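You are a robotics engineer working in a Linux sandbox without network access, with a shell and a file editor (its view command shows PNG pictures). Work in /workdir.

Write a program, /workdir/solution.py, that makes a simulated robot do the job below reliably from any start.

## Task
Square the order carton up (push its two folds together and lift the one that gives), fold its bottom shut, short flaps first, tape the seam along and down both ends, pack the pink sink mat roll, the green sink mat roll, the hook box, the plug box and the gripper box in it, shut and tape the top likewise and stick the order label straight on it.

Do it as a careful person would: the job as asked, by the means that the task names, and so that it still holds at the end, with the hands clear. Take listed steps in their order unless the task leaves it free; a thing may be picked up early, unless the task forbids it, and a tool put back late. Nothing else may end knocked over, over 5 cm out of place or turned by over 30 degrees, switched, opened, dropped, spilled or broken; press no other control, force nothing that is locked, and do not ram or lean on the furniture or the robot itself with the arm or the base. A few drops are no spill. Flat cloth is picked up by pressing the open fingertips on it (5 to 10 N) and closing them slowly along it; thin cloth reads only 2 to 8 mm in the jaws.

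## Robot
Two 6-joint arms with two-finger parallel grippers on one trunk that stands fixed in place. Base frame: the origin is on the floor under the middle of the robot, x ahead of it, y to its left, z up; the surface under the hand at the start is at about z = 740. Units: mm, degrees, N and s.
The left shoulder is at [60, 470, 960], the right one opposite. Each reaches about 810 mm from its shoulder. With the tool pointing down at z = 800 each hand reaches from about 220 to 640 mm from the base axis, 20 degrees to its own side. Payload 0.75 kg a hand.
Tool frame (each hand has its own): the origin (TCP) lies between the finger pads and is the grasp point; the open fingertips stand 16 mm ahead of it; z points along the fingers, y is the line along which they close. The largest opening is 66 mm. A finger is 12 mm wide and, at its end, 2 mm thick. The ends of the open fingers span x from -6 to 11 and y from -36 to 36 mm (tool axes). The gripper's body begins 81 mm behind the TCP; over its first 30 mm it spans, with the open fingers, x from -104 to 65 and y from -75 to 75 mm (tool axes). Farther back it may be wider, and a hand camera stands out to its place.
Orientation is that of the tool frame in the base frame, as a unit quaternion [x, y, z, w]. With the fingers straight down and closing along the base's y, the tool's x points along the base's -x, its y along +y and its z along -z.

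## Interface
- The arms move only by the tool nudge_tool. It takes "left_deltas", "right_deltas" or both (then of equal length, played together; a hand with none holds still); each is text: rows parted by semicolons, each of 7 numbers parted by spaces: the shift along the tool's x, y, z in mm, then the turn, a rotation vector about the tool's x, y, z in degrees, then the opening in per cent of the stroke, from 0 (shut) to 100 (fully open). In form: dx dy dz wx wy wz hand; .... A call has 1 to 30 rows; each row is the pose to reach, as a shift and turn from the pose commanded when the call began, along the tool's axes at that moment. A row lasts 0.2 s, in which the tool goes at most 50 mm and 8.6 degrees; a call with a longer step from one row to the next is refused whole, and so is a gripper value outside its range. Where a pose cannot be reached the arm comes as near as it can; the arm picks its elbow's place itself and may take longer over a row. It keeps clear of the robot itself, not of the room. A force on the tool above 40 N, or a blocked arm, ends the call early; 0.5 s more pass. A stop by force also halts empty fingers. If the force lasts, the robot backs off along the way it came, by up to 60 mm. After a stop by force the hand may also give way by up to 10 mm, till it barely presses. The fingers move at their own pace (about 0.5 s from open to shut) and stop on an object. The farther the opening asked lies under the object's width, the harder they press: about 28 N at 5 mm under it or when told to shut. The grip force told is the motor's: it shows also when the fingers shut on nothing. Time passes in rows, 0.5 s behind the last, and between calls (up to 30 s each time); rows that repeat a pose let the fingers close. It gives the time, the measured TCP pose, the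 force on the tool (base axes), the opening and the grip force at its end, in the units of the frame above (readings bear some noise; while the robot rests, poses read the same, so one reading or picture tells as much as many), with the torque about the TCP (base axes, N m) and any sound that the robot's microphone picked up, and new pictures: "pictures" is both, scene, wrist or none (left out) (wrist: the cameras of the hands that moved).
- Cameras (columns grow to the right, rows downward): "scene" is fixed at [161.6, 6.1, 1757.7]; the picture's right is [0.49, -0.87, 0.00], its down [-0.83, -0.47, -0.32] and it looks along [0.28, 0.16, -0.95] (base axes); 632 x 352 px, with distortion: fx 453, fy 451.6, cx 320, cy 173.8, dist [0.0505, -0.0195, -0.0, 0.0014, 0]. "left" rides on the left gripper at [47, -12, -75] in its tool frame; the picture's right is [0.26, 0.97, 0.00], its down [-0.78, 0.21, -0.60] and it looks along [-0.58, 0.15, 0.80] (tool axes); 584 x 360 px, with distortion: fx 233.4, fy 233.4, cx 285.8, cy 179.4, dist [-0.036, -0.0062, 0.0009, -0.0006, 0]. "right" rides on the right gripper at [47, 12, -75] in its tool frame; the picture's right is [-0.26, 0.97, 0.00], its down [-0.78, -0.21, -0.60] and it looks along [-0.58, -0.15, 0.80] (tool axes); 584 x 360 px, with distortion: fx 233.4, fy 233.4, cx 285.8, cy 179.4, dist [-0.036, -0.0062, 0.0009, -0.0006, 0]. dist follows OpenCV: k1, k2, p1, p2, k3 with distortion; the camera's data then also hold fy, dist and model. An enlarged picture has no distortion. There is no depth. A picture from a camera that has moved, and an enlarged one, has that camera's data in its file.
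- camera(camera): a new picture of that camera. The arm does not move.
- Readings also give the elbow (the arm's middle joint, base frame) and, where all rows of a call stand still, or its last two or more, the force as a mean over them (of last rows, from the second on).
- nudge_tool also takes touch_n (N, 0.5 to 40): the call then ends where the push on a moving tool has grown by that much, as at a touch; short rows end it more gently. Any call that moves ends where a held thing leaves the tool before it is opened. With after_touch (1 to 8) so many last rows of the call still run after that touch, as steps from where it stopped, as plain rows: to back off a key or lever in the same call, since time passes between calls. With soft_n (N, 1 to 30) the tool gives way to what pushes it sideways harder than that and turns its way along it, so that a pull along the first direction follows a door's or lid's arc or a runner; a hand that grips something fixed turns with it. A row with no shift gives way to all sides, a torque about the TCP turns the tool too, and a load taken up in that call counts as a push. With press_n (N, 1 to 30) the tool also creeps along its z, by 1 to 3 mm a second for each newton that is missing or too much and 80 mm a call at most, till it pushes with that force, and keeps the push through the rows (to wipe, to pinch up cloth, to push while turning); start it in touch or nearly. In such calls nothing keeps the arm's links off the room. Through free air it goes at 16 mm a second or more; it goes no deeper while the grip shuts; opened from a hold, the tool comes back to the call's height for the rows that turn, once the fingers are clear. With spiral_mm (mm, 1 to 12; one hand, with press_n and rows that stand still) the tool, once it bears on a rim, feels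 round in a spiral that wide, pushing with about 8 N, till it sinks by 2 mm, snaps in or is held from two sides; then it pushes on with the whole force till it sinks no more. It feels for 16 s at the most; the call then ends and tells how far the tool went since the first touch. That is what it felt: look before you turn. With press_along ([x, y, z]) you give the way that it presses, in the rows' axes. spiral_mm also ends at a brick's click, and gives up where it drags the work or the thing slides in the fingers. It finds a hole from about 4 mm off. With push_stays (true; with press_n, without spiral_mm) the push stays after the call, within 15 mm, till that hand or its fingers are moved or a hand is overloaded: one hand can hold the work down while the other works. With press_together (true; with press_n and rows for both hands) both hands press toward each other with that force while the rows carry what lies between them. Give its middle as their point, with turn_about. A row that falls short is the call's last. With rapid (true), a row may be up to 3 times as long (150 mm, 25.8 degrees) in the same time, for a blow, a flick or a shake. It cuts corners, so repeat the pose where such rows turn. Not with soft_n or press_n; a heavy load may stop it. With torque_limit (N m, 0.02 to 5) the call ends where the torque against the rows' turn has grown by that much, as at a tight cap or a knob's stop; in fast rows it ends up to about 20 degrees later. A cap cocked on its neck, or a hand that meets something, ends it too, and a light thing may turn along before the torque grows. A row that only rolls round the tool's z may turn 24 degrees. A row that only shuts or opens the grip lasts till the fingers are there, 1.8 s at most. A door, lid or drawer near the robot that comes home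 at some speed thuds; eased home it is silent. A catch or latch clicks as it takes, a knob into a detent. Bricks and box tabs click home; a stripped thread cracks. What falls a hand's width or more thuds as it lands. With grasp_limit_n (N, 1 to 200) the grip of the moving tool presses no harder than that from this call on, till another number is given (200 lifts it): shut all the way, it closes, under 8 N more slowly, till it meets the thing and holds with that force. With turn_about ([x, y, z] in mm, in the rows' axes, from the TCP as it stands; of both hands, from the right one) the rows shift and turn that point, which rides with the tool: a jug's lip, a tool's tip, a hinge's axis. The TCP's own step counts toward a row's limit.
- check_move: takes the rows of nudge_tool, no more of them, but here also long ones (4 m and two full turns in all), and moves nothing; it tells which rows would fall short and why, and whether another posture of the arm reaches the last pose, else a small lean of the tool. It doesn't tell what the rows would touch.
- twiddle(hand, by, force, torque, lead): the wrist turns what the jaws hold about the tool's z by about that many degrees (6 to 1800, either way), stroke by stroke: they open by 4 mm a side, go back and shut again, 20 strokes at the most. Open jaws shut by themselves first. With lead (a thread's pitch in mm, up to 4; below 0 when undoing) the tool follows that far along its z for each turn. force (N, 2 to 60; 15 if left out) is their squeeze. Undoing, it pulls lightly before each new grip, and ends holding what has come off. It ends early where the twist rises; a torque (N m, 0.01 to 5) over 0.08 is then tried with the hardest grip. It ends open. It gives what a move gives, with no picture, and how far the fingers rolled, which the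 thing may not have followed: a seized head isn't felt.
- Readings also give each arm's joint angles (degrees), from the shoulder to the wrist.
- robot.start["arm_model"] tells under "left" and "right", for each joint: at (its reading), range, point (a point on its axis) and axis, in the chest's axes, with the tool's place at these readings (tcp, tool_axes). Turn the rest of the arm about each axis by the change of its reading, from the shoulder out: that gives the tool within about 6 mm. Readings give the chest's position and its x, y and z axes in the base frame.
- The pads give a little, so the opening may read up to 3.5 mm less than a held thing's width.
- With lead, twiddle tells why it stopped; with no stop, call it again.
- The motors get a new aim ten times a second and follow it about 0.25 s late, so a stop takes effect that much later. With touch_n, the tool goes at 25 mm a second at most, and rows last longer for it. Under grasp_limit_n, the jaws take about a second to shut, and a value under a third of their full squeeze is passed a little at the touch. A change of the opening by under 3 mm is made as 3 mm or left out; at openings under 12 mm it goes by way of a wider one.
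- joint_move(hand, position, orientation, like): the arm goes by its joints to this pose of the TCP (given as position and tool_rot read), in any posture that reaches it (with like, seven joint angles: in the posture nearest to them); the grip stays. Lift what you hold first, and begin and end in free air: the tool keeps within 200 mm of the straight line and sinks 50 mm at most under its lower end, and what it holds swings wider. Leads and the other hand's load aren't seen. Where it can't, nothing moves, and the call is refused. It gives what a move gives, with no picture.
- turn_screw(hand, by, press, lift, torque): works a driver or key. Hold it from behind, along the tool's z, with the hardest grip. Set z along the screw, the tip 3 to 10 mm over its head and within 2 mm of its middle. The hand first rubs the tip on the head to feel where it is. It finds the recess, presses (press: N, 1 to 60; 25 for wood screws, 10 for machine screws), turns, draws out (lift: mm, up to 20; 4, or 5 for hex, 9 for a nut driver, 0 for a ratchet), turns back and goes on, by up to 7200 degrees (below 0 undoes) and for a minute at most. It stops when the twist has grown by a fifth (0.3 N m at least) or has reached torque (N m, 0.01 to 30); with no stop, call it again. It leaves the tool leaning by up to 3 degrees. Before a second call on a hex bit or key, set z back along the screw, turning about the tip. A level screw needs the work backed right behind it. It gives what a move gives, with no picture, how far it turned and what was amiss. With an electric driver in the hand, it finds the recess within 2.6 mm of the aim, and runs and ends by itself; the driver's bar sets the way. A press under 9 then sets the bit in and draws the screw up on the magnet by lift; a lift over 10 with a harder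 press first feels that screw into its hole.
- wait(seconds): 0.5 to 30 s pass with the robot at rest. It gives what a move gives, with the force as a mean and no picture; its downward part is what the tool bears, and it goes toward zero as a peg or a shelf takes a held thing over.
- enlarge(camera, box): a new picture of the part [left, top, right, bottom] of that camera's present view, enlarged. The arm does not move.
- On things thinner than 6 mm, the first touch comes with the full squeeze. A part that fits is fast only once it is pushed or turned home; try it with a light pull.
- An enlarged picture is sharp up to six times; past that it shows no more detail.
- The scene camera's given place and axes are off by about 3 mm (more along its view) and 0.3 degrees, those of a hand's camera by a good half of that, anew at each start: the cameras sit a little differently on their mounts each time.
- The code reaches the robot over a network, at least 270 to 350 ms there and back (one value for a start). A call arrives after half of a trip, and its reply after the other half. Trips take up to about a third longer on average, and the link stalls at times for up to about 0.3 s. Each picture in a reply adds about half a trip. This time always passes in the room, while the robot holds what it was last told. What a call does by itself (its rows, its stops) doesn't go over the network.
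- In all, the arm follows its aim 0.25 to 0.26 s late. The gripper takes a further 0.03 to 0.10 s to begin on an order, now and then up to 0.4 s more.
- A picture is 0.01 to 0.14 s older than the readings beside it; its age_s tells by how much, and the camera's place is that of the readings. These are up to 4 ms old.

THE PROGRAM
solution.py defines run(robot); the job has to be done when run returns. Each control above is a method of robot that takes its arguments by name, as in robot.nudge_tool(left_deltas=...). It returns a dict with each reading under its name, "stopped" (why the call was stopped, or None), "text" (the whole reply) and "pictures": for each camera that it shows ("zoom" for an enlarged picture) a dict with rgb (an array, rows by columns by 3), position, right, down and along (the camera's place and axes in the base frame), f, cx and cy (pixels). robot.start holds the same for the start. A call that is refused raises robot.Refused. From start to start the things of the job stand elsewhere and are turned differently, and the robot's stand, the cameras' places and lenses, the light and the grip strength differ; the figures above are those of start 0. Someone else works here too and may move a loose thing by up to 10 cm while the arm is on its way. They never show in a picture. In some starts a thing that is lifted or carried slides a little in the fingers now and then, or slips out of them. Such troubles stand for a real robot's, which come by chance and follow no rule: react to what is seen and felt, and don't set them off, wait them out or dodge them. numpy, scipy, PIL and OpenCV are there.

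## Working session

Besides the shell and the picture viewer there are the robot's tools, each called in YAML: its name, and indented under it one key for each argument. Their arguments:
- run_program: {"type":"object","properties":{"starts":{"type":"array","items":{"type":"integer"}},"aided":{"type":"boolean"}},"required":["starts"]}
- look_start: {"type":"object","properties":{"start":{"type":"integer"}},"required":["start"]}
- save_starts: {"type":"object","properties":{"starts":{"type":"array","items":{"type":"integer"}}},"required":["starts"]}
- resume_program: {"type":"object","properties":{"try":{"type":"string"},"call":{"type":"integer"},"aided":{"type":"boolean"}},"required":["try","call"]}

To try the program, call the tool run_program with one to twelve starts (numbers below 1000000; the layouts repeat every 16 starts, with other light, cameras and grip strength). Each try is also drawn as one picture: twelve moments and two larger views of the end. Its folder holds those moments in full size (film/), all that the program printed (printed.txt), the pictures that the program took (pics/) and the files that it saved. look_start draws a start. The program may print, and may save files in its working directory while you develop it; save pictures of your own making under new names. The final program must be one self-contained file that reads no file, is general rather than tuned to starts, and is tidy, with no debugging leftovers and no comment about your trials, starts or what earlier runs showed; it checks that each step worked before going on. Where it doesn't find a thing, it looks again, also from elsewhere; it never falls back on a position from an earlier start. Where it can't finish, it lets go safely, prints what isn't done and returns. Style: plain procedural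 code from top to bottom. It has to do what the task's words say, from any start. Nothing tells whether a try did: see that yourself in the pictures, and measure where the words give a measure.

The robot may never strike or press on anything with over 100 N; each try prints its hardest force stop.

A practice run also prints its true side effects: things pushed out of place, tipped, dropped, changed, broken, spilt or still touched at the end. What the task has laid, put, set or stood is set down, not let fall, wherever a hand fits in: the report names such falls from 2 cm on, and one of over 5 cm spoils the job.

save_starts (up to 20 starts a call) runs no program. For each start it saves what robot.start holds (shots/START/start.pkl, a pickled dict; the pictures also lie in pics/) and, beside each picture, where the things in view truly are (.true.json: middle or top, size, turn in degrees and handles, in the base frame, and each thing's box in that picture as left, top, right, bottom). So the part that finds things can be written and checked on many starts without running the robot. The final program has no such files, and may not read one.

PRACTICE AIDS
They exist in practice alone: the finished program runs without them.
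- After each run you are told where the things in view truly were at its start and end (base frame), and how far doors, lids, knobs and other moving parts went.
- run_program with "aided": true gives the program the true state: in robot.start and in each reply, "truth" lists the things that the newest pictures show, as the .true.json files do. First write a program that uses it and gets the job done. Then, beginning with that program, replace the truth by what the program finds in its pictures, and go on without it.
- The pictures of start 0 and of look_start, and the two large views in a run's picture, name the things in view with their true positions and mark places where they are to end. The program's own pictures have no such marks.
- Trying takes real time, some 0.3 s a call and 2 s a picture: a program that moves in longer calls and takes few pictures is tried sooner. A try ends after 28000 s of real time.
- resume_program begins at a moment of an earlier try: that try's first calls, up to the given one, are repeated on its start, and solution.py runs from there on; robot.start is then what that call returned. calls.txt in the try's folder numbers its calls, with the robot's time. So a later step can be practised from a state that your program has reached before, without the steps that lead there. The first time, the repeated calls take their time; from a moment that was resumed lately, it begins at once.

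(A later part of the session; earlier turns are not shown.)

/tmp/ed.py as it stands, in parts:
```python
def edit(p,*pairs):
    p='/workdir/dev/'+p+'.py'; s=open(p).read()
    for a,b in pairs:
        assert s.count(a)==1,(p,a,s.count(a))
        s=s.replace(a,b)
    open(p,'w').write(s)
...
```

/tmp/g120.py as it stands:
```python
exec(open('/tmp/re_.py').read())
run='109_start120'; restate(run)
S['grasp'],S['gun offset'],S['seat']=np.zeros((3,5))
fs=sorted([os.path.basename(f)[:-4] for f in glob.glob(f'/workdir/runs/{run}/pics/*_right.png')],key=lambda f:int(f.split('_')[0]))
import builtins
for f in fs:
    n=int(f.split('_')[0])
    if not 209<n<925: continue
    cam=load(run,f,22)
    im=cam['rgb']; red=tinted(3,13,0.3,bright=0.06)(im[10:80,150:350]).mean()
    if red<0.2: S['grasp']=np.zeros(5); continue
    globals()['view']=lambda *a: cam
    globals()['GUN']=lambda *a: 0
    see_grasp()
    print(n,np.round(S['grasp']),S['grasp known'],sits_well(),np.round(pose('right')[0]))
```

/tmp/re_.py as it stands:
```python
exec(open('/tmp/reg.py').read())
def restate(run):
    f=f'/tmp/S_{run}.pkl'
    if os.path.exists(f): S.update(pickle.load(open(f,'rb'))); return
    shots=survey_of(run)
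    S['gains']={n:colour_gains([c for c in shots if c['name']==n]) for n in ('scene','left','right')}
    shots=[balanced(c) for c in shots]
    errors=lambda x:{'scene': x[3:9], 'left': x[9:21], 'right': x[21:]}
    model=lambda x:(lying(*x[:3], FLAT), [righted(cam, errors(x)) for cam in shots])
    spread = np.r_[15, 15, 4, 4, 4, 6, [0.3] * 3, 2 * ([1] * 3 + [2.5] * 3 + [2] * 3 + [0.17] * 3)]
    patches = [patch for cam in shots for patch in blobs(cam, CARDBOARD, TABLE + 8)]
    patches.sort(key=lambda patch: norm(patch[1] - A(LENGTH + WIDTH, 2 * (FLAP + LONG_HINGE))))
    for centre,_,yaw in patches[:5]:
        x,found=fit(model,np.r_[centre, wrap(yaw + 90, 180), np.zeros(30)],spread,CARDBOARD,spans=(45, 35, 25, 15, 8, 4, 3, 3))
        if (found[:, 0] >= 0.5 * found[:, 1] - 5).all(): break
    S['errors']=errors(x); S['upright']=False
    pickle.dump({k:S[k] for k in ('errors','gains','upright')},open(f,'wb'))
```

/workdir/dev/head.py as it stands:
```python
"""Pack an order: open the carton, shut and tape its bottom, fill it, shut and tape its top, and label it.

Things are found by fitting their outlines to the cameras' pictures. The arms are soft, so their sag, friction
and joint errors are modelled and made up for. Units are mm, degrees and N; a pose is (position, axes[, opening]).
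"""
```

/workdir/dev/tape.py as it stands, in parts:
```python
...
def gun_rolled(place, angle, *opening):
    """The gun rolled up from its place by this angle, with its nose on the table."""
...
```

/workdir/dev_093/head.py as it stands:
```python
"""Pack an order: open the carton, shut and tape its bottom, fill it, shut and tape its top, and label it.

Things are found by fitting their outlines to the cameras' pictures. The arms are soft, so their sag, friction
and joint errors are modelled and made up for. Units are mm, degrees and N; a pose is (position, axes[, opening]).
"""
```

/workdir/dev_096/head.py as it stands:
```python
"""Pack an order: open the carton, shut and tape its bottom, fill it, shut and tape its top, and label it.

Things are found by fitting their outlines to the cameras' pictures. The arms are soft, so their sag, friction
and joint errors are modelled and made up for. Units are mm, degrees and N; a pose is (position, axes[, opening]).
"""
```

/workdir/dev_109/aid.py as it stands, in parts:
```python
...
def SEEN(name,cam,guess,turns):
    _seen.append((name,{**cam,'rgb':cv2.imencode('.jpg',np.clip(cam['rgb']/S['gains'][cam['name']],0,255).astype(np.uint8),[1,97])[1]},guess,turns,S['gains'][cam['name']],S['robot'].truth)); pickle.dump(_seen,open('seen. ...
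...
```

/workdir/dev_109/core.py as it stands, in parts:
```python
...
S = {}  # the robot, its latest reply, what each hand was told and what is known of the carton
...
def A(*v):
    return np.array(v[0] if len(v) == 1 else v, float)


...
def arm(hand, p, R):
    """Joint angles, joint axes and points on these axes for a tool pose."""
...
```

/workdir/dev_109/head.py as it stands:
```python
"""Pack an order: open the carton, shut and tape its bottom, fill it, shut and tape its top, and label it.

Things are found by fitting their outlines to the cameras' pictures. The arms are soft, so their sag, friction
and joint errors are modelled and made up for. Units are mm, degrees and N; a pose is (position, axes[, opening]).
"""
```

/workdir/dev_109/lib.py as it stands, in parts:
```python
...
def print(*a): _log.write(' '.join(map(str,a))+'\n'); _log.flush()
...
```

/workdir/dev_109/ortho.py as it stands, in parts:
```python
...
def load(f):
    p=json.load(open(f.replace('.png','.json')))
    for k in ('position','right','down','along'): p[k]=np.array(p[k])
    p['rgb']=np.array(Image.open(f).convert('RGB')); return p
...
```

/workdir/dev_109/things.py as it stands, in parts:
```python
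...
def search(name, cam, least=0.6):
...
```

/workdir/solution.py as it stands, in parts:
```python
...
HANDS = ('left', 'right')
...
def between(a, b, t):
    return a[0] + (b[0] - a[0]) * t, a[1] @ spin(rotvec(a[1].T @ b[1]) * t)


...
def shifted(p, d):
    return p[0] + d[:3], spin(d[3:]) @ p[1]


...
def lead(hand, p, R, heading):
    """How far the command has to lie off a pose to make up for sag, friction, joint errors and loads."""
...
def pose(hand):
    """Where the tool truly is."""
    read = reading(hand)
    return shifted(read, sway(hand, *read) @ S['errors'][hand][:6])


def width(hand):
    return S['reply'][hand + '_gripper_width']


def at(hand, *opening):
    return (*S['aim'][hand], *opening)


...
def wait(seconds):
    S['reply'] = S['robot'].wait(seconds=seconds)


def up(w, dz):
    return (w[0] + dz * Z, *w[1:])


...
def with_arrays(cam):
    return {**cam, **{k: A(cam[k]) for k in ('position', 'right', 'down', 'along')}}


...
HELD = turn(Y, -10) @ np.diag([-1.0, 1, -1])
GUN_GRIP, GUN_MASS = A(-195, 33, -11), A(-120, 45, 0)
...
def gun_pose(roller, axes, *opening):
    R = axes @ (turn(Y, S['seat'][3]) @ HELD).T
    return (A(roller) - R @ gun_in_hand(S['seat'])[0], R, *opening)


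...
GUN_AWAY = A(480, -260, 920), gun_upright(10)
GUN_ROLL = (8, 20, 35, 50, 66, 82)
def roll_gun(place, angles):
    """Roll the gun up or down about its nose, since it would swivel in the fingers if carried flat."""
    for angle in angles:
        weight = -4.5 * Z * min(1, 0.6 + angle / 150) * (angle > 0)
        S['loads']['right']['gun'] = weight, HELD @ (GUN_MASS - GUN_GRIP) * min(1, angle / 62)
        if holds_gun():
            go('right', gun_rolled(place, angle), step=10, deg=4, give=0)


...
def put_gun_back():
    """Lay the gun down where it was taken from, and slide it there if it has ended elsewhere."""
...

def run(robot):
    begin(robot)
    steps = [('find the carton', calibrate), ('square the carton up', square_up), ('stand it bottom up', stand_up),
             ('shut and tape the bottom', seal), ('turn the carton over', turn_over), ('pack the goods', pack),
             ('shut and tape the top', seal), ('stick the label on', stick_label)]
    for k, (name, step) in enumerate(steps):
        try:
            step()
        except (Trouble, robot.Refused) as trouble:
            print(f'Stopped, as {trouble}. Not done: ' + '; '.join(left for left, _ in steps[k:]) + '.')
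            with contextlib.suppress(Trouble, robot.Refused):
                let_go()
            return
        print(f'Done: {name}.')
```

View /tmp/walls.png

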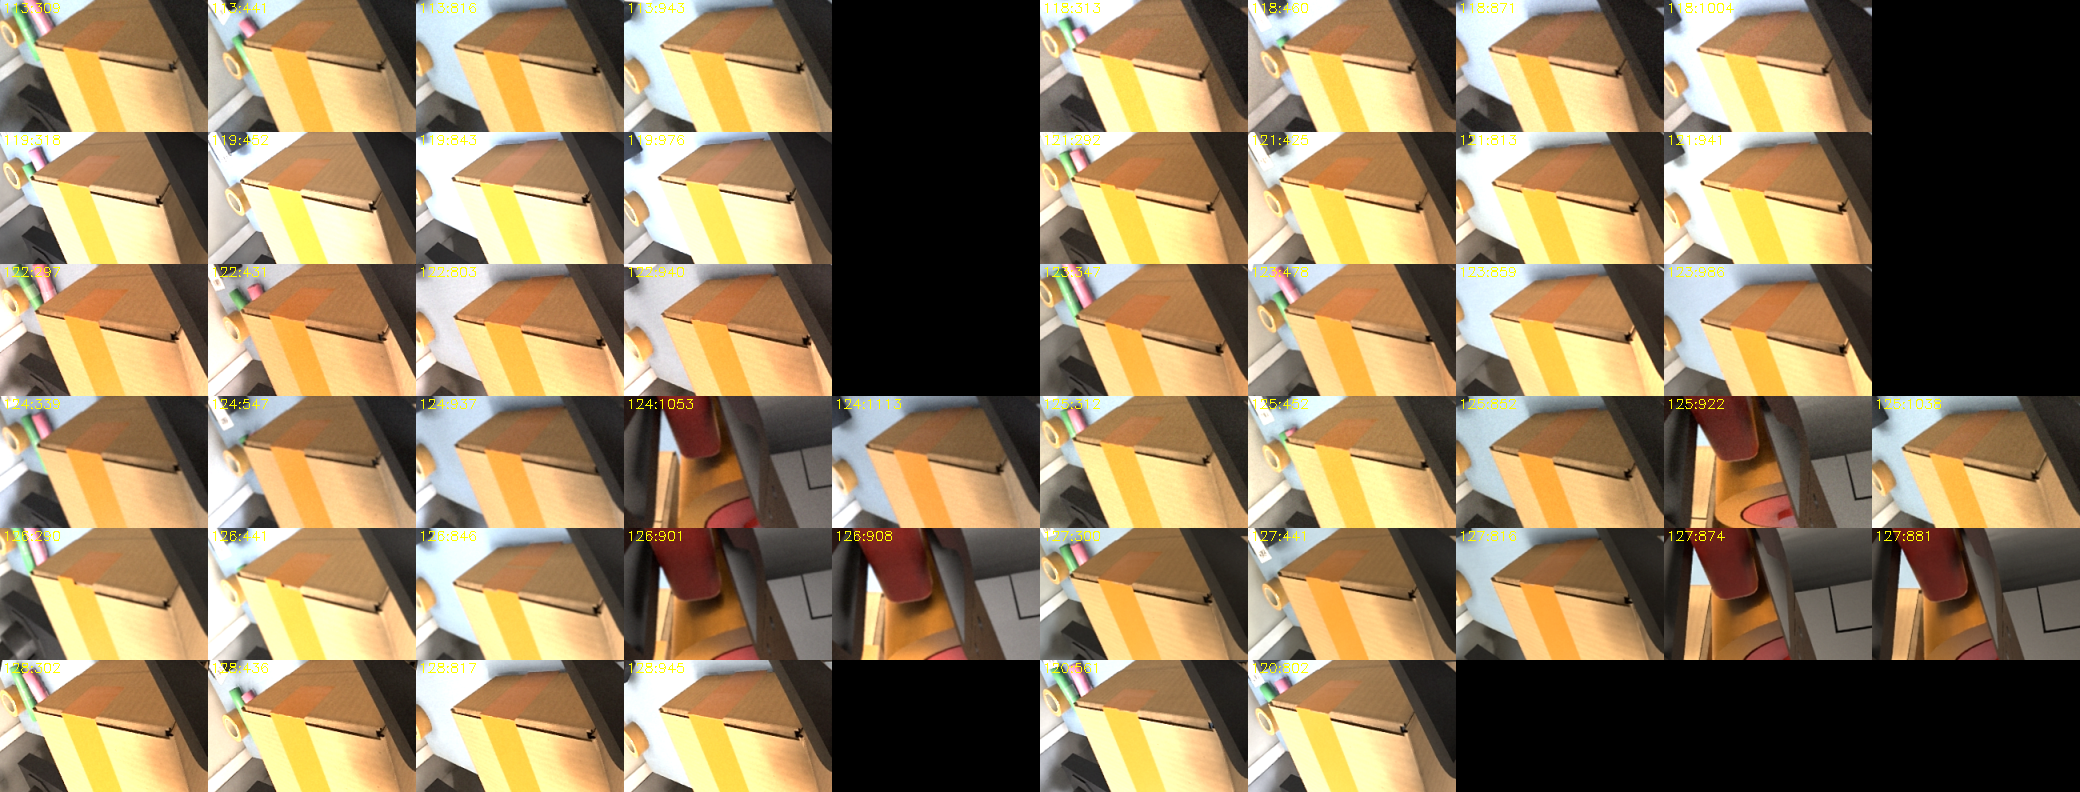

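```bash
cd /workdir; sed -i "s/^import builtins/f1=i0=lambda x:0/" /tmp/g120.py; python3 /tmp/g120.py | paste - - | cut -c1-200; python3 - <<'E'
import cv2,numpy as np
ims=[]
for k,n in ((126,290),(126,441),(126,999),(126,1144),(127,944)):
    im=cv2.imread(f'/workdir/runs/109_start{k}/pics/{n}_right.png'); ims.append(cv2.resize(np.clip(im[195:360,215:475]*1.5,0,255).astype(np.uint8),None,fx=1.3,fy=1.3))
cv2.imwrite('/tmp/w2.png',np.hstack(ims))
E
```

```text
210 [-8.  2.  4.  8.  1.] True True [ 475. -256. 1121.]	213 [-9.  2.  4.  8.  1.] True True [ 474. -256. 1122.]
216 [-8.  2.  3.  7.  1.] True True [ 530.  -21. 1166.]	221 [-8.  2.  3.  8.  1.] True True [ 560.  -19. 1084.]
229 [-13.   0.   4.  11.   0.] True True [ 558.  -22. 1092.]	231 [-14.  -0.   4.  11.   0.] True True [ 556.  -26. 1086.]
238 [-19.  -1.   5.  15.   1.] True True [ 553.  -22. 1096.]	240 [-18.  -1.   5.  14.   1.] True True [ 563.  -15. 1082.]
248 [-20.  -1.   5.  17.   1.] True True [ 553.  -14. 1103.]	250 [-21.  -1.   5.  17.   1.] True True [ 551.  -18. 1090.]
257 [-22.  -0.   5.  19.   0.] True False [ 553.  -22. 1102.]	259 [-23.  -0.   5.  19.   0.] True False [ 554.  -19. 1111.]
266 [-24.  -0.   7.  22.   0.] True False [ 551.  -26. 1129.]	268 [-24.  -0.   6.  22.  -0.] True False [ 554.  -22. 1114.]
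274 [-30.  -0.  14.  29.   2.] True False [ 361. -395.  940.]	297 [-16.   1.  59.  -1.  -2.] True False [ 382. -385.  812.]
309 [-16.   1.  59.  -1.  -2.] False False [ 476. -256. 1122.]	312 [-16.   1.  59.  -1.  -2.] False False [ 476. -256. 1123.]
315 [-16.   1.  59.  -1.  -2.] False False [ 526.  -15. 1174.]	320 [-16.   1.  59.  -1.  -2.] False False [ 560.  -24. 1102.]
328 [-16.   1.  59.  -1.  -2.] False False [ 559.  -26. 1118.]	330 [-16.   1.  59.  -1.  -2.] False False [ 558.  -11. 1102.]
337 [-16.   1.  59.  -1.  -2.] False False [ 555.  -18. 1125.]	339 [-16.   1.  59.  -1.  -2.] False False [ 548.  -17. 1132.]
344 [-16.   1.  59.  -1.  -2.] False False [ 360. -389.  931.]	367 [-15.   3.  58.   1.  -1.] True False [ 388. -379.  812.]
379 [-10.   2.   3.  10.   2.] True True [ 474. -255. 1123.]	382 [-9.  2.  3. 10.  1.] True True [ 475. -255. 1123.]
385 [-9.  2.  3.  9.  1.] True True [ 528.  -18. 1168.]	390 [-7.  3.  2.  8.  1.] True True [ 560.  -22. 1120.]
398 [-13.   0.   4.  11.  -1.] True True [ 557.  -22. 1133.]	400 [-14.   0.   5.  11.  -0.] True True [ 556.  -24. 1117.]
407 [-12.   0.   3.  15.   0.] True True [ 554.  -25. 1137.]	410 [-14.   0.   3.  16.   0.] True True [ 557.  -14. 1125.]
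417 [-16.  -0.   4.  20.   0.] True False [ 559.  -21. 1135.]	419 [-16.  -0.   4.  20.  -0.] True False [ 554.  -17. 1126.]
425 [-17.  -0.   5.  20.   1.] True False [ 364. -390.  942.]	448 [-17.  -2.  62.  -0.  -1.] True False [ 393. -382.  813.]
458 [-12.  -1.  19.   1.   1.] True False [ 474. -256. 1121.]	462 [-8.  0. 16.  1.  1.] True False [ 375. -406.  941.]
484 [-17.   0.  61.   2.  -1.] True False [ 387. -384.  813.]	495 [-20.   2.  60.   1.   1.] True False [ 475. -255. 1122.]
499 [-10.   2.   4.  10.   2.] True True [ 475. -255. 1122.]	502 [-9.  2.  3.  9.  1.] True True [ 526.  -17. 1168.]
507 [-8.  2.  3.  9.  1.] True True [ 562.  -23. 1121.]	514 [-11.   0.   3.  11.  -0.] True True [ 560.  -21. 1132.]
517 [-11.   0.   3.  11.  -0.] True True [ 547.  -16. 1163.]	541 [-11.   0.   3.  10.   1.] True True [ 371. -391.  924.]
596 [-13.   2.  59.   2.  -0.] True False [ 388. -383.  812.]	608 [-13.   2.  59.   2.  -0.] False False [ 476. -253. 1121.]
611 [-13.   2.  59.   2.  -0.] False False [ 476. -253. 1121.]	614 [-13.   2.  59.   2.  -0.] False False [ 525.  -32. 1173.]
619 [-13.   2.  59.   2.  -0.] False False [ 556.  -39. 1086.]	626 [-13.   2.  59.   2.  -0.] False False [ 553.  -40. 1093.]
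628 [-13.   2.  59.   2.  -0.] False False [ 551.  -43. 1078.]	635 [-13.   2.  59.   2.  -0.] False False [ 550.  -45. 1094.]
637 [-13.   2.  59.   2.  -0.] False False [ 557.  -31. 1089.]	644 [-13.   2.  59.   2.  -0.] False False [ 550.  -30. 1098.]
646 [-13.   2.  59.   2.  -0.] False False [ 555.  -36. 1084.]	654 [ -9.  -3.  52. -14.  -2.] True False [ 550.  -37. 1103.]
656 [ -9.  -3.  52. -14.  -2.] False False [ 552.  -34. 1110.]	663 [-12.  -4.  76. -11.  -2.] True False [ 548.  -41. 1128.]
665 [-12.  -4.  76. -11.  -2.] False False [ 549.  -40. 1119.]	672 [-12.  -4.  76. -11.  -2.] False False [ 551.  -46. 1129.]
674 [-12.  -4.  76. -11.  -2.] False False [ 553.  -30. 1123.]	679 [-12.  -4.  76. -11.  -2.] False False [ 354. -389.  943.]
701 [-17.  -0.  61.   1.  -1.] True False [ 385. -370.  812.]	711 [-10.   1.   4.   9.   1.] True True [ 479. -245. 1117.]
714 [-8.  2.  3.  8.  1.] True True [ 479. -245. 1117.]	717 [-9.  2.  3.  8.  1.] True True [ 530.  -36. 1165.]
722 [-8.  2.  3.  8.  1.] True True [ 556.  -35. 1103.]	729 [-11.   0.   3.  10.  -0.] True True [ 554.  -35. 1112.]
731 [-12.   0.   3.  10.  -0.] True True [ 556.  -36. 1115.]	739 [-14.  -0.   3.  14.   0.] True True [ 548.  -40. 1133.]
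741 [-14.  -0.   3.  14.   0.] True True [ 552.  -43. 1134.]	748 [-17.   0.   4.  16.  -0.] True True [ 548.  -45. 1137.]
750 [-18.  -0.   4.  16.   0.] True True [ 554.  -32. 1134.]	757 [-20.  -0.   5.  20.  -0.] True False [ 551.  -37. 1140.]
760 [-20.  -0.   5.  20.  -0.] True False [ 543.  -34. 1167.]	784 [-26.  -0.   9.  23.   1.] True False [ 358. -396.  942.]
847 [-16.   1.  62.   2.  -1.] True False [ 377. -386.  814.]	857 [-14.  -0.  62.   2.   3.] True False [ 478. -244. 1116.]
860 [-14.  -0.  62.   2.   3.] False False [ 478. -244. 1117.]	863 [-17.   1.  62.   2.   2.] True False [ 543.  -37. 1167.]
868 [-19.   2.  62.   2.   1.] True False [ 567.  -44. 1086.]	875 [-19.   2.  62.   2.   1.] False False [ 565.  -46. 1091.]
877 [-19.   2.  62.   2.   1.] False False [ 562.  -43. 1103.]	884 [-19.  -3.  82.   3.  -1.] True False [ 555.  -42. 1119.]
886 [-19.  -3.  82.   3.  -1.] False False [ 563.  -43. 1128.]	894 [-18.  -4.  83.   2.  -1.] True False [ 556.  -42. 1138.]
897 [-18.  -4.  83.   2.  -1.] False False [ 552.  -35. 1163.]	920 [-18.  -4.  83.   2.  -1.] False False [ 362. -392.  944.]
```

View /tmp/w2.png

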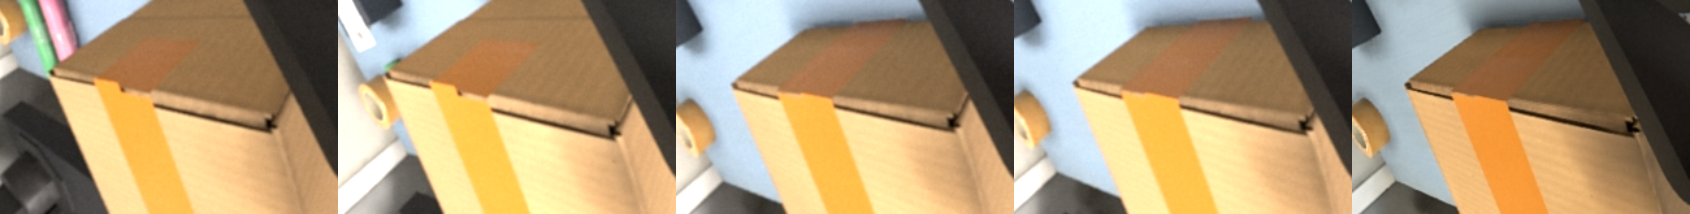

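```bash
cd /workdir; sed -i "s/if red<0.2:/if red<0.2 or pose('right')[0][2]<850:/; s/if not 209<n<925/if not 290<n<925/" /tmp/g120.py; cat >> /tmp/g120.py <<'E'
home=A(458-0,-357,0)
cam=load(run,'847_right'); S['panels']=[]
globals()['SEEN']=lambda *a:0
pl=search('tape gun',cam); print('gun',pl)
pickle.dump((S['grasp'],pl),open('/tmp/g120.pkl','wb'))
E
python3 /tmp/g120.py | cut -c1-48| paste - - - 
```

```text
309 [-11.   1.   3.  10.   1.] True True [ 476. 	312 [-11.   1.   3.   9.   1.] True True [ 476. 	315 [-13.   0.   3.  10.   1.] True True [ 526. 
320 [-13.   0.   3.  10.   1.] True True [ 560. 	328 [-15.   0.   3.  14.   0.] True True [ 559. 	330 [-17.   0.   4.  17.   0.] True True [ 558. 
337 [-26.   0.   8.  23.  -1.] True False [ 555.	339 [-26.   0.   8.  23.  -1.] True False [ 548.	344 [-28.  -0.   8.  25.   5.] True False [ 360.
379 [-8.  2.  3.  9.  1.] True True [ 474. -255.	382 [-9.  2.  3. 10.  1.] True True [ 475. -255.	385 [-8.  2.  3.  9.  1.] True True [ 528.  -18.
390 [-7.  3.  2.  8.  1.] True True [ 560.  -22.	398 [-12.   0.   4.  11.  -0.] True True [ 557. 	400 [-14.   0.   5.  11.  -1.] True True [ 556. 
407 [-12.   0.   3.  15.  -0.] True True [ 554. 	410 [-14.   0.   3.  16.   0.] True True [ 557. 	417 [-18.  -0.   4.  20.   0.] True False [ 559.
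419 [-16.  -0.   4.  20.  -0.] True False [ 554.	425 [-16.  -0.   4.  20.   1.] True False [ 364.	458 [-11.  -1.  18.   0.   1.] True False [ 474.
462 [-8.  0. 16.  1.  1.] True False [ 375. -406	495 [-8.  2.  3.  9.  1.] True True [ 475. -255.	499 [-9.  2.  3.  9.  1.] True True [ 475. -255.
502 [-9.  2.  3.  9.  1.] True True [ 526.  -17.	507 [-8.  2.  3.  9.  1.] True True [ 562.  -23.	514 [-11.   0.   3.  11.  -0.] True True [ 560. 
517 [-12.   0.   3.  11.  -0.] True True [ 547. 	541 [-11.   0.   3.  10.   1.] True True [ 371. 	608 [-11.   1.   3.   8.   1.] True True [ 476. 
611 [-12.   1.   3.   9.   1.] True True [ 476. 	614 [-12.   1.   3.   8.   1.] True True [ 525. 	619 [-12.   1.   3.   8.   1.] True True [ 556. 
626 [-15.   0.   3.   7.  -1.] True True [ 553. 	628 [-13.   0.   3.   7.  -1.] True True [ 551. 	635 [-15.   0.   1.  10.  -0.] True True [ 550. 
637 [-15.   0.   1.  10.  -0.] True True [ 557. 	644 [-19.   0.   1.  12.  -0.] True True [ 550. 	646 [-20.  -0.   2.  13.   0.] True True [ 555. 
654 [-21.  -0.   1.  14.   0.] True True [ 550. 	656 [-22.  -0.   1.  14.   0.] True True [ 552. 	663 [-24.  -0.   3.  18.   0.] True True [ 548. 
665 [-25.  -0.   3.  18.   0.] True True [ 549. 	672 [-22.  -0.   3.  22.  -0.] True False [ 551.	674 [-21.  -0.   3.  24.   0.] True False [ 553.
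679 [-25.  -4.  10.  33.   7.] True False [ 354.	711 [-8.  2.  3.  8.  1.] True True [ 479. -245.	714 [-8.  2.  4.  9.  1.] True True [ 479. -245.
717 [-9.  2.  3.  8.  1.] True True [ 530.  -36.	722 [-8.  2.  3.  8.  1.] True True [ 556.  -35.	729 [-11.   0.   2.  10.  -0.] True True [ 554. 
731 [-12.   0.   3.  10.  -0.] True True [ 556. 	739 [-14.  -0.   3.  14.   0.] True True [ 548. 	741 [-14.  -0.   3.  14.   0.] True True [ 552. 
748 [-17.   0.   4.  16.  -0.] True True [ 548. 	750 [-17.   0.   4.  16.  -0.] True True [ 554. 	757 [-19.   0.   5.  20.  -0.] True False [ 551.
760 [-19.  -0.   5.  19.  -0.] True False [ 543.	784 [-26.  -0.   9.  23.   1.] True False [ 358.	857 [-10.   0.   3.  11.   3.] True True [ 478. 
860 [-10.   0.   3.  11.   3.] True True [ 478. 	863 [-10.   1.   3.  13.   2.] True True [ 543. 	868 [-9.  2.  3. 14.  2.] True True [ 567.  -44.
875 [-16.   0.   6.  16.  -1.] True True [ 565. 	877 [-17.  -0.   6.  16.  -1.] True True [ 562. 	884 [-15.   0.   4.  19.  -0.] True True [ 555. 
886 [-15.   0.   4.  19.  -0.] True True [ 563. 	894 [-16.  -0.   4.  22.   0.] True False [ 556.	897 [-17.  -0.   5.  22.   0.] True False [ 552.
920 [-20.   1.  11.  37.   5.] True False [ 362.	gun [ 462.92 -354.28  361.86]	
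```

```bash
cd /workdir; cat > /tmp/g2.py <<'E'
exec(open('/workdir/dev/off.py').read())
for home in (A(463,-354,2),A(458,-407,15),A(460,-357,-15),A(460,-357,25)):
  for sw in (10,25,33,37,45,-10):
    S['seat']=A(-20,1,11,sw,0)
    qs=[np.round(arm('right',*gun_rolled(home,a))[0]) for a in (82,50,20,8,0)]
    print(home,sw,' | '.join(str(q[3:].astype(int)) for q in qs), np.round(gun_rolled(home,0)[0]), np.round(gun_rolled(home,0)[1][:,2],2))
E
python3 /tmp/g2.py
```

```text
[ 463. -354.    2.] 10 [ 60  94 -45] | [ 47  72 -29] | [ 26  48 -13] | [13 37 -1] | [ 0 31 14] [ 355. -386.  769.] [-0. -0. -1.]
[ 463. -354.    2.] 25 [ 69  82 -49] | [ 57  57 -36] | [ 37  28 -22] | [18 15 -5] | [-27   9  43] [ 352. -386.  763.] [ 0.26  0.01 -0.97]
[ 463. -354.    2.] 33 [ 76  77 -52] | [ 66  49 -42] | [ 54  18 -37] | [ 58   3 -43] | [-124    9  142] [ 352. -386.  760.] [ 0.39  0.01 -0.92]
[ 463. -354.    2.] 37 [ 79  74 -53] | [ 71  46 -46] | [ 72  14 -55] | [ 171    6 -155] | [-143   15  162] [ 352. -386.  759.] [ 0.45  0.02 -0.89]
[ 463. -354.    2.] 45 [ 88  69 -57] | [ 85  39 -56] | [ 137   13 -116] | [-173   21 -169] | [-154   29  175] [ 352. -386.  757.] [ 0.57  0.02 -0.82]
[ 463. -354.    2.] -10 [ 52 109 -42] | [ 39  91 -25] | [20 72 -9] | [11 64 -1] | [ 5 58  8] [ 360. -386.  775.] [-0.34 -0.01 -0.94]
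[ 458. -407.   15.] 10 [ 57  96 -43] | [ 39  79 -33] | [ 18  55 -29] | [  9  41 -25] | [  0  30 -14] [ 359. -462.  769.] [-0. -0. -1.]
[ 458. -407.   15.] 25 [ 65  85 -47] | [ 47  65 -40] | [ 32  38 -43] | [ 30  22 -47] | [ 29   9 -45] [ 357. -463.  763.] [ 0.25  0.07 -0.97]
[ 458. -407.   15.] 33 [ 71  79 -50] | [ 54  58 -45] | [ 47  30 -58] | [ 63  16 -82] | [ 130    9 -147] [ 357. -463.  760.] [ 0.38  0.1  -0.92]
[ 458. -407.   15.] 37 [ 74  76 -51] | [ 59  54 -48] | [ 57  27 -69] | [  88   16 -108] | [ 146   16 -164] [ 357. -463.  759.] [ 0.44  0.12 -0.89]
[ 458. -407.   15.] 45 [ 82  71 -55] | [ 69  48 -57] | [ 86  25 -98] | [ 124   23 -146] | [ 155   31 -176] [ 357. -463.  757.] [ 0.55  0.15 -0.82]
[ 458. -407.   15.] -10 [ 49 112 -41] | [ 31  98 -29] | [ 10  77 -21] | [  1  65 -16] | [-4 57 -8] [ 364. -461.  775.] [-0.33 -0.09 -0.94]
[ 460. -357.  -15.] 10 [ 54  95 -47] | [ 51  68 -30] | [32 41 -1] | [15 34 19] | [ 0 31 37] [ 347. -356.  769.] [-0.  0. -1.]
[ 460. -357.  -15.] 25 [ 62  85 -50] | [ 62  53 -37] | [37 20 -2] | [-7 14 46] | [-38  17  80] [ 345. -355.  763.] [ 0.25 -0.07 -0.97]
[ 460. -357.  -15.] 33 [ 67  79 -53] | [ 72  46 -43] | [47  8 -8] | [-66   9 108] | [-78  17 124] [ 344. -355.  760.] [ 0.38 -0.1  -0.92]
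[ 460. -357.  -15.] 37 [ 70  77 -55] | [ 78  42 -47] | [ 87   2 -45] | [-97  12 142] | [-94  20 141] [ 344. -355.  759.] [ 0.44 -0.12 -0.89]
[ 460. -357.  -15.] 45 [ 78  72 -58] | [ 95  35 -59] | [-151   12 -163] | [-120   23  170] | [-110   30  162] [ 344. -355.  757.] [ 0.55 -0.15 -0.82]
[ 460. -357.  -15.] -10 [ 45 110 -45] | [ 42  87 -26] | [28 65 -1] | [19 59 12] | [12 55 22] [ 352. -357.  775.] [-0.33  0.09 -0.94]
[ 460. -357.   25.] 10 [ 67  91 -44] | [ 42  77 -30] | [ 18  56 -29] | [  8  43 -27] | [  0  32 -17] [ 373. -429.  769.] [-0. -0. -1.]
[ 460. -357.   25.] 25 [ 78  79 -49] | [ 51  62 -37] | [ 31  39 -42] | [ 28  25 -49] | [ 28  11 -48] [ 371. -430.  763.] [ 0.23  0.11 -0.97]
[ 460. -357.   25.] 33 [ 85  74 -52] | [ 58  55 -42] | [ 45  31 -56] | [ 56  18 -79] | [ 109    9 -131] [ 370. -430.  760.] [ 0.35  0.17 -0.92]
[ 460. -357.   25.] 37 [ 90  71 -54] | [ 63  51 -45] | [ 55  28 -66] | [  77   17 -101] | [ 132   15 -155] [ 370. -430.  759.] [ 0.41  0.19 -0.89]
[ 460. -357.   25.] 45 [100  66 -58] | [ 75  44 -55] | [ 82  25 -95] | [ 113   23 -139] | [ 146   28 -172] [ 370. -430.  757.] [ 0.52  0.24 -0.82]
[ 460. -357.   25.] -10 [ 58 107 -40] | [ 35  97 -26] | [ 10  79 -22] | [  0  67 -18] | [ -6  59 -10] [ 377. -427.  775.] [-0.31 -0.14 -0.94]
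```

```bash
cd /workdir; cat c.sh; cat mk.py | head -70; ls dev; diff <(cat runs/108_start113/solution.py) final_109.py | tail -80
```

```text
#!/bin/bash
cd /workdir; cat $(for f in $(cat dev/parts) aid $1; do echo dev/$f.py; done) > solution.py
if [ -n "$2" ]; then python3 - $2 $3 >> solution.py <<'P'
import sys,glob,pickle,base64,zlib
D=glob.glob(f'runs/{sys.argv[1]}*')[0]
f=glob.glob(f'{D}/**/ck_{sys.argv[2]}.pkl',recursive=True)[0]
b=open(f,'rb').read(); t=pickle.loads(b)['time']
c=min((abs(float(l.split()[1])-t),int(l.split()[0])) for l in open(D+'/calls.txt') if 'wait' in l)
print('CK=%r'%base64.b64encode(zlib.compress(b)).decode())
print(D,'call',c[1],file=sys.stderr)
P
fi
# builds the final solution.py from dev/, without the debugging statements
import ast,sys,builtins
src=open('dev/head.py').read()+''.join(open(f'dev/{f}.py').read() for f in open('dev/parts').read().split() if f!='main')+open('dev/final.py').read()
DEBUG={'T','LOOK','ck','flaps','snap','hcam','WALL'}
def debug(n):
    if isinstance(n,ast.Expr) and isinstance(n.value,ast.Call) and isinstance(n.value.func,ast.Name):
        f=n.value.func.id
        return f in DEBUG or (f=='print' and isinstance(n.value.args[0],ast.Constant) and n.value.args[0].value in('REACH','MISS','STOP'))
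    return isinstance(n,ast.If) and not n.orelse and all(map(debug,n.body))
drop=set()
for n in ast.walk(ast.parse(src)):
    if isinstance(n,ast.stmt) and debug(n): drop|=set(range(n.lineno,n.end_lineno+1))
out=''.join(l for k,l in enumerate(src.splitlines(True),1) if k not in drop)
t=ast.parse(out); defs=set(dir(builtins))
for n in ast.walk(t):
    if isinstance(n,(ast.FunctionDef,ast.ClassDef)): defs.add(n.name)
    elif isinstance(n,ast.Name) and isinstance(n.ctx,ast.Store): defs.add(n.id)
    elif isinstance(n,ast.arg): defs.add(n.arg)
    elif isinstance(n,ast.alias): defs.add((n.asname or n.name).split('.')[0])
    elif isinstance(n,ast.ExceptHandler) and n.name: defs.add(n.name)
loads={n.id for n in ast.walk(t) if isinstance(n,ast.Name) and isinstance(n.ctx,ast.Load)}
print('undefined',loads-defs)
print('unused top',[n.name for n in t.body if isinstance(n,ast.FunctionDef) and n.name not in loads],
      [x.id for n in t.body if isinstance(n,ast.Assign) for x in ast.walk(n) if isinstance(x,ast.Name) and isinstance(x.ctx,ast.Store) and x.id not in loads])
for f in t.body:
    if isinstance(f,ast.FunctionDef):
        ld={n.id for n in ast.walk(f) if isinstance(n,ast.Name) and isinstance(n.ctx,ast.Load)}
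        un={n.id for n in ast.walk(f) if isinstance(n,ast.Name) and isinstance(n.ctx,ast.Store)}|{n.arg for n in ast.walk(f) if isinstance(n,ast.arg)}
        if un-ld-{'_'}: print('unused in',f.name,un-ld-{'_'})
open(sys.argv[1] if len(sys.argv)>1 else 'solution.py','w').write(out)
print(len(out.splitlines()),'lines;',sum(len(l)>120 for l in out.splitlines()),'long')
aid.py
base0.py
cal1.py
cal2.py
cal3.py
cal4.py
cal5.py
calib.py
carton.py
close.py
core.py
design.py
dry.py
e1.py
e10.py
e11.py
e12.py
e13.py
e14.py
e15.py
e16.py
e17.py
e18.py
e19.py
e2.py
e20.py
e21.py
e22.py
e23.py
e24.py
e25.py
e26.py
e27.py
e28.py
e29.py
e3.py
e30.py
e31.py
e32.py
e33.py
e34.py
e35.py
e36.py
e37.py
e38.py
e39.py
e4.py
e40.py
e41.py
e42.py
e43.py
e44.py
e45.py
e46.py
e47.py
e48.py
e5.py
e6.py
e7.py
e8.py
e9.py
f1.py
final.py
fit1.py
fit2.py
fit3.py
flap.py
full.py
gun.py
head.py
kin.py
label.py
lib.py
main.py
model.py
off.py
open_up.py
ortho.py
pack.py
parts
pnp.py
see.py
shut.py
tape.py
tape_near.py
tape_old.py
things.py
v1.py
v2.py
v3.py
v4.py
v5.py
v6.py
v7.py
walls.py
1531a1532,1541
> def rock_off():
>     """Rock the left hand's fingertips along the seam before lifting them, as their edge may bite into the board."""
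>     p, R = at('left')
>     rocked = min((tip(p + 16 * R[:, 2], turn(place()[2], angle) @ R) for angle in (25, -25)),
>                  key=lambda w: strain('left', *w) + strain('left', *up(w, 100)))
>     bear('left')
>     go('left', rocked, deg=5, give=0)
>     go('left', up(rocked, 60), step=15, give=0)
> 
> 
1550,1551c1560
<     bear('left')
<     go('left', up(at('left'), 60), step=15, give=0)
---
>     rock_off()
1918,1964c1927,1939
<     S.update({'robot': robot, 'reply': robot.start, 'heard': []})
<     S['shoulder'] = {'left': A(60, 470, 960), 'right': A(60, -470, 960)}
<     S['errors'] = {'scene': np.zeros(6), 'left': np.zeros(12), 'right': np.zeros(12)}
<     for key in ('heading', 'trim', 'push'):
<         S[key] = {h: np.zeros(6) for h in HANDS}
<     S['loads'] = {h: {} for h in HANDS}
<     S['opening'] = {h: 0 for h in HANDS}
<     S['aim'] = {h: pose(h) for h in HANDS}
<     S['aim']['left'] = (A(431.9, 60.9, 849.6), turn(turn(Z, -13) @ X, -45) @ frame(-Z, -turn(Z, -13) @ X))
<     flat = at('left')
<     S['heading']['left'] = np.sign(arm('left', *flat)[0] - arm('left', *up(flat, 4))[0])
<     bear('left', 10 * Z, 16 * Z)
<     S['told'] = {h: shifted(at(h), lead(h, *at(h), S['heading'][h])) for h in HANDS}
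<     print('lead', np.round(apart(S['told']['left'], flat), 1), 'off', np.round(apart(pose('left'), flat), 1))
<     real = robot.nudge_tool
<     def show():
<         r = S['reply']
<         print(r['left_position'], r['left_force'], r['left_wrist_torque'], np.round(apart(pose('left'), flat), 1))
<     e = turn(Z, -13) @ X
<     t = np.cross(Z, e)
<     point = flat[0] + 16 * flat[1][:, 2]
<     def P(y=0, z=0, pitch=0, x=0):
<         return tip(point + x * e + y * t + z * Z, turn(t, pitch) @ turn(e, -45) @ frame(-Z, -e), 0)
<     def off(y, z):
<         bear('left'); go('left', P(y, z, 25), deg=5, give=0)
<         f = S['reply']['left_force']
<         bear('left')
<         go('left', up(at('left'), 60), step=15, give=0)
<         fz = S['reply']['left_force'][2]
<         print(y, 'rocked', f, 'CAUGHT' if fz < -5.2 else 'free', fz, np.round(arm('left', *at('left'))[0]))
<         return fz < -5.2
<     if off(0, 0):
<         return
<     for y, F, rock in ((0, 24, 1), (-6, 26, 1), (6, 22, 1), (-12, 28, 1), (0, 10, 1), (3, 14, 1), (8, 24, 1), (-3, 18, 1), (0, 26, 1), (0, 24, 0)):
<         go('left', P(y, 40), step=15, fix=1)
<         go('left', P(y, 8), step=10, give=0)
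<         bear('left', F * Z, 16 * Z)
<         go('left', P(y), P(y, x=8), P(y - 10), P(y), step=10, give=0)
<         print('  pressed', S['reply']['left_force'], S['reply']['stopped'])
<         bear('left', 10 * Z, 16 * Z)
<         go('left', P(y, 2), give=0)
<         if not rock:
<             bear('left')
<             go('left', up(at('left'), 60), step=15, give=0)
<             print('control, no rocking', S['reply']['left_force'])
<         elif off(y, 2):
<             break
---
>     begin(robot)
>     steps = [('find the carton', calibrate), ('square the carton up', square_up), ('stand it bottom up', stand_up),
>              ('shut and tape the bottom', seal), ('turn the carton over', turn_over), ('pack the goods', pack),
>              ('shut and tape the top', seal), ('stick the label on', stick_label)]
>     for k, (name, step) in enumerate(steps):
>         try:
>             step()
>         except (Trouble, robot.Refused) as trouble:
>             print(f'Stopped, as {trouble}. Not done: ' + '; '.join(left for left, _ in steps[k:]) + '.')
>             with contextlib.suppress(Trouble, robot.Refused):
>                 let_go()
>             return
>         print(f'Done: {name}.')
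```

```bash
cd /workdir
python3 - <<'E'
exec(open('/tmp/ed.py').read())
edit('tape',('''    """Roll the gun up or down about its nose, since it would swivel in the fingers if carried flat."""
    for angle in angles:
''','''    """Roll the gun up or down about its nose, since it would swivel in the fingers if carried flat.

    If it has swivelled far, the table turns it back: to follow it, the wrist would have to flip over.
    """
    for angle in angles:
        S['seat'][3] = min(S['seat'][3], 14 + angle / 3)
'''))
E
cat > /tmp/g3.py <<'E'
exec(open('/workdir/dev/off.py').read())
for cap in (0,1):
 worst={}
 for home in [A(x,y,w) for x in (445,465) for y in (-345,-407) for w in (-20,-5,10,28)]:
  for sw in (-25,-10,10,20,30,37,45,55):
   for along in (-40,-10):
    S['seat']=A(along,1,11,sw,0)
    way=[gun_pose(*GUN_AWAY),up(gun_rolled(home,82),70),up(gun_rolled(home,82),20)]
    for a in (*GUN_ROLL[::-1],0):
        if cap: S['seat'][3]=min(S['seat'][3],14+a/3)
        way.append(gun_rolled(home,a))
    Q=A([arm('right',*between(a,b,t))[0] for a,b in zip(way,way[1:]) for t in np.linspace(0,1,7)])
    w=worst.setdefault(sw,[99,0,0,0]); w[0]=min(w[0],Q[:,4].min()); w[1]=max(w[1],abs(Q[:,3]).max()); w[2]=max(w[2],abs(Q[:,5]).max()); w[3]=max(w[3],Q[:,4].max())
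 print('cap',cap,{k:np.round(v).astype(int).tolist() for k,v in worst.items()})
E
python3 /tmp/g3.py
cat > /tmp/g4.py <<'E'
exec(open('/tmp/re_.py').read())
run='109_start120'; restate(run); S['panels']=[]; f1=SEEN=lambda *a:0
print(search('tape gun',load(run,'199_right')))
print(repr({k:v.round(3).tolist() for k,v in S['errors'].items()}), repr({k:np.round(v,3).tolist() for k,v in S['gains'].items()}))
E
python3 /tmp/g4.py
```

```text
cap 0 {-25: [69, 118, 51, 136], -10: [52, 107, 54, 124], 10: [26, 91, 64, 109], 20: [10, 81, 77, 102], 30: [0, 173, 174, 96], 37: [0, 180, 180, 91], 45: [8, 180, 180, 86], 55: [20, 180, 180, 79]}
cap 1 {-25: [69, 118, 51, 136], -10: [52, 107, 54, 124], 10: [26, 91, 64, 109], 20: [20, 81, 71, 102], 30: [20, 87, 78, 96], 37: [20, 96, 84, 91], 45: [20, 106, 91, 86], 55: [20, 125, 99, 79]}
[ 481.13 -352.73  363.47]
{'scene': [-1.187, -0.594, -2.93, -0.014, 0.014, -0.251], 'left': [0.353, -0.137, -0.019, -2.627, -0.03, -1.903, -0.608, 0.586, -2.14, -0.018, -0.128, -0.013], 'right': [0.227, 0.557, -0.254, -3.132, 1.973, 1.881, 0.822, 2.66, -0.584, -0.156, -0.254, -0.005]} {'scene': [1.277, 1.13, 0.965], 'left': [0.96, 0.956, 0.958], 'right': [0.938, 0.909, 0.885]}
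```

```bash
cd /workdir; python3 mk.py final_110.py; python3 - <<'E'
import json
s=open('/workdir/final_110.py').read()
lens=json.load(open('/workdir/runs/109_start120/pics/000_scene.json'))
s+='''

def run(robot):
    S.update({'robot': robot, 'heard': [], 'upright': False, 'gun drift': np.zeros(3), 'panels': []})
    S['reply'] = robot.wait(seconds=0.5)
    S['shoulder'] = {'left': A(60, 470, 960), 'right': A(60, -470, 960)}
    S['errors'] = {k: A(v) for k, v in {'scene': [-1.187, -0.594, -2.93, -0.014, 0.014, -0.251], 'left': [0.353, -0.137, -0.019, -2.627, -0.03, -1.903, -0.608, 0.586, -2.14, -0.018, -0.128, -0.013], 'right': [0.227, 0.557, -0.254, -3.132, 1.973, 1.881, 0.822, 2.66, -0.584, -0.156, -0.254, -0.005]}.items()}
    S['gains'] = {k: A(v) for k, v in {'scene': [1.277, 1.13, 0.965], 'left': [0.96, 0.956, 0.958], 'right': [0.938, 0.909, 0.885]}.items()}
    S['lens'] = {**with_arrays(%r), 'rgb': np.zeros((352, 632, 3))}
    for key in ('heading', 'trim', 'push'):
        S[key] = {h: np.zeros(6) for h in HANDS}
    S['loads'] = {'left': {}, 'right': {'gun': (-4.5 * Z, HELD @ (GUN_MASS - GUN_GRIP))}}
    S['opening'] = {'left': 100, 'right': 0}
    S['aim'] = {h: pose(h) for h in HANDS}
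    S['told'] = {h: shifted(at(h), lead(h, *at(h), S['heading'][h])) for h in HANDS}
    S['grasp'], S['gun offset'] = A(-17, 0, 5, 22, 0), np.zeros(5)
    S['seat'] = S['grasp'] + S['gun offset']
    S['gun home'] = A(475, -353, 3)
    real = globals()['go']
    calls = []
    def spy(hand, *way, **how):
        if not calls:
            calls.append(1)
            return
        out = real(hand, *way, **how)
        print(np.round(S['seat']), np.round(pose('right')[0]), np.round(S['reply']['right_joint angles']), round(width('right')), np.round(S['reply']['right_force']), S['heard'])
        return out
    globals()['go'] = spy
    put_gun_back()
    print('drift', S['gun drift'])
    robot.camera(camera='scene')
''' % lens
open('/workdir/solution.py','w').write(s)
E
```

```text
undefined set()
unused top ['run'] []
1943 lines; 0 long
```

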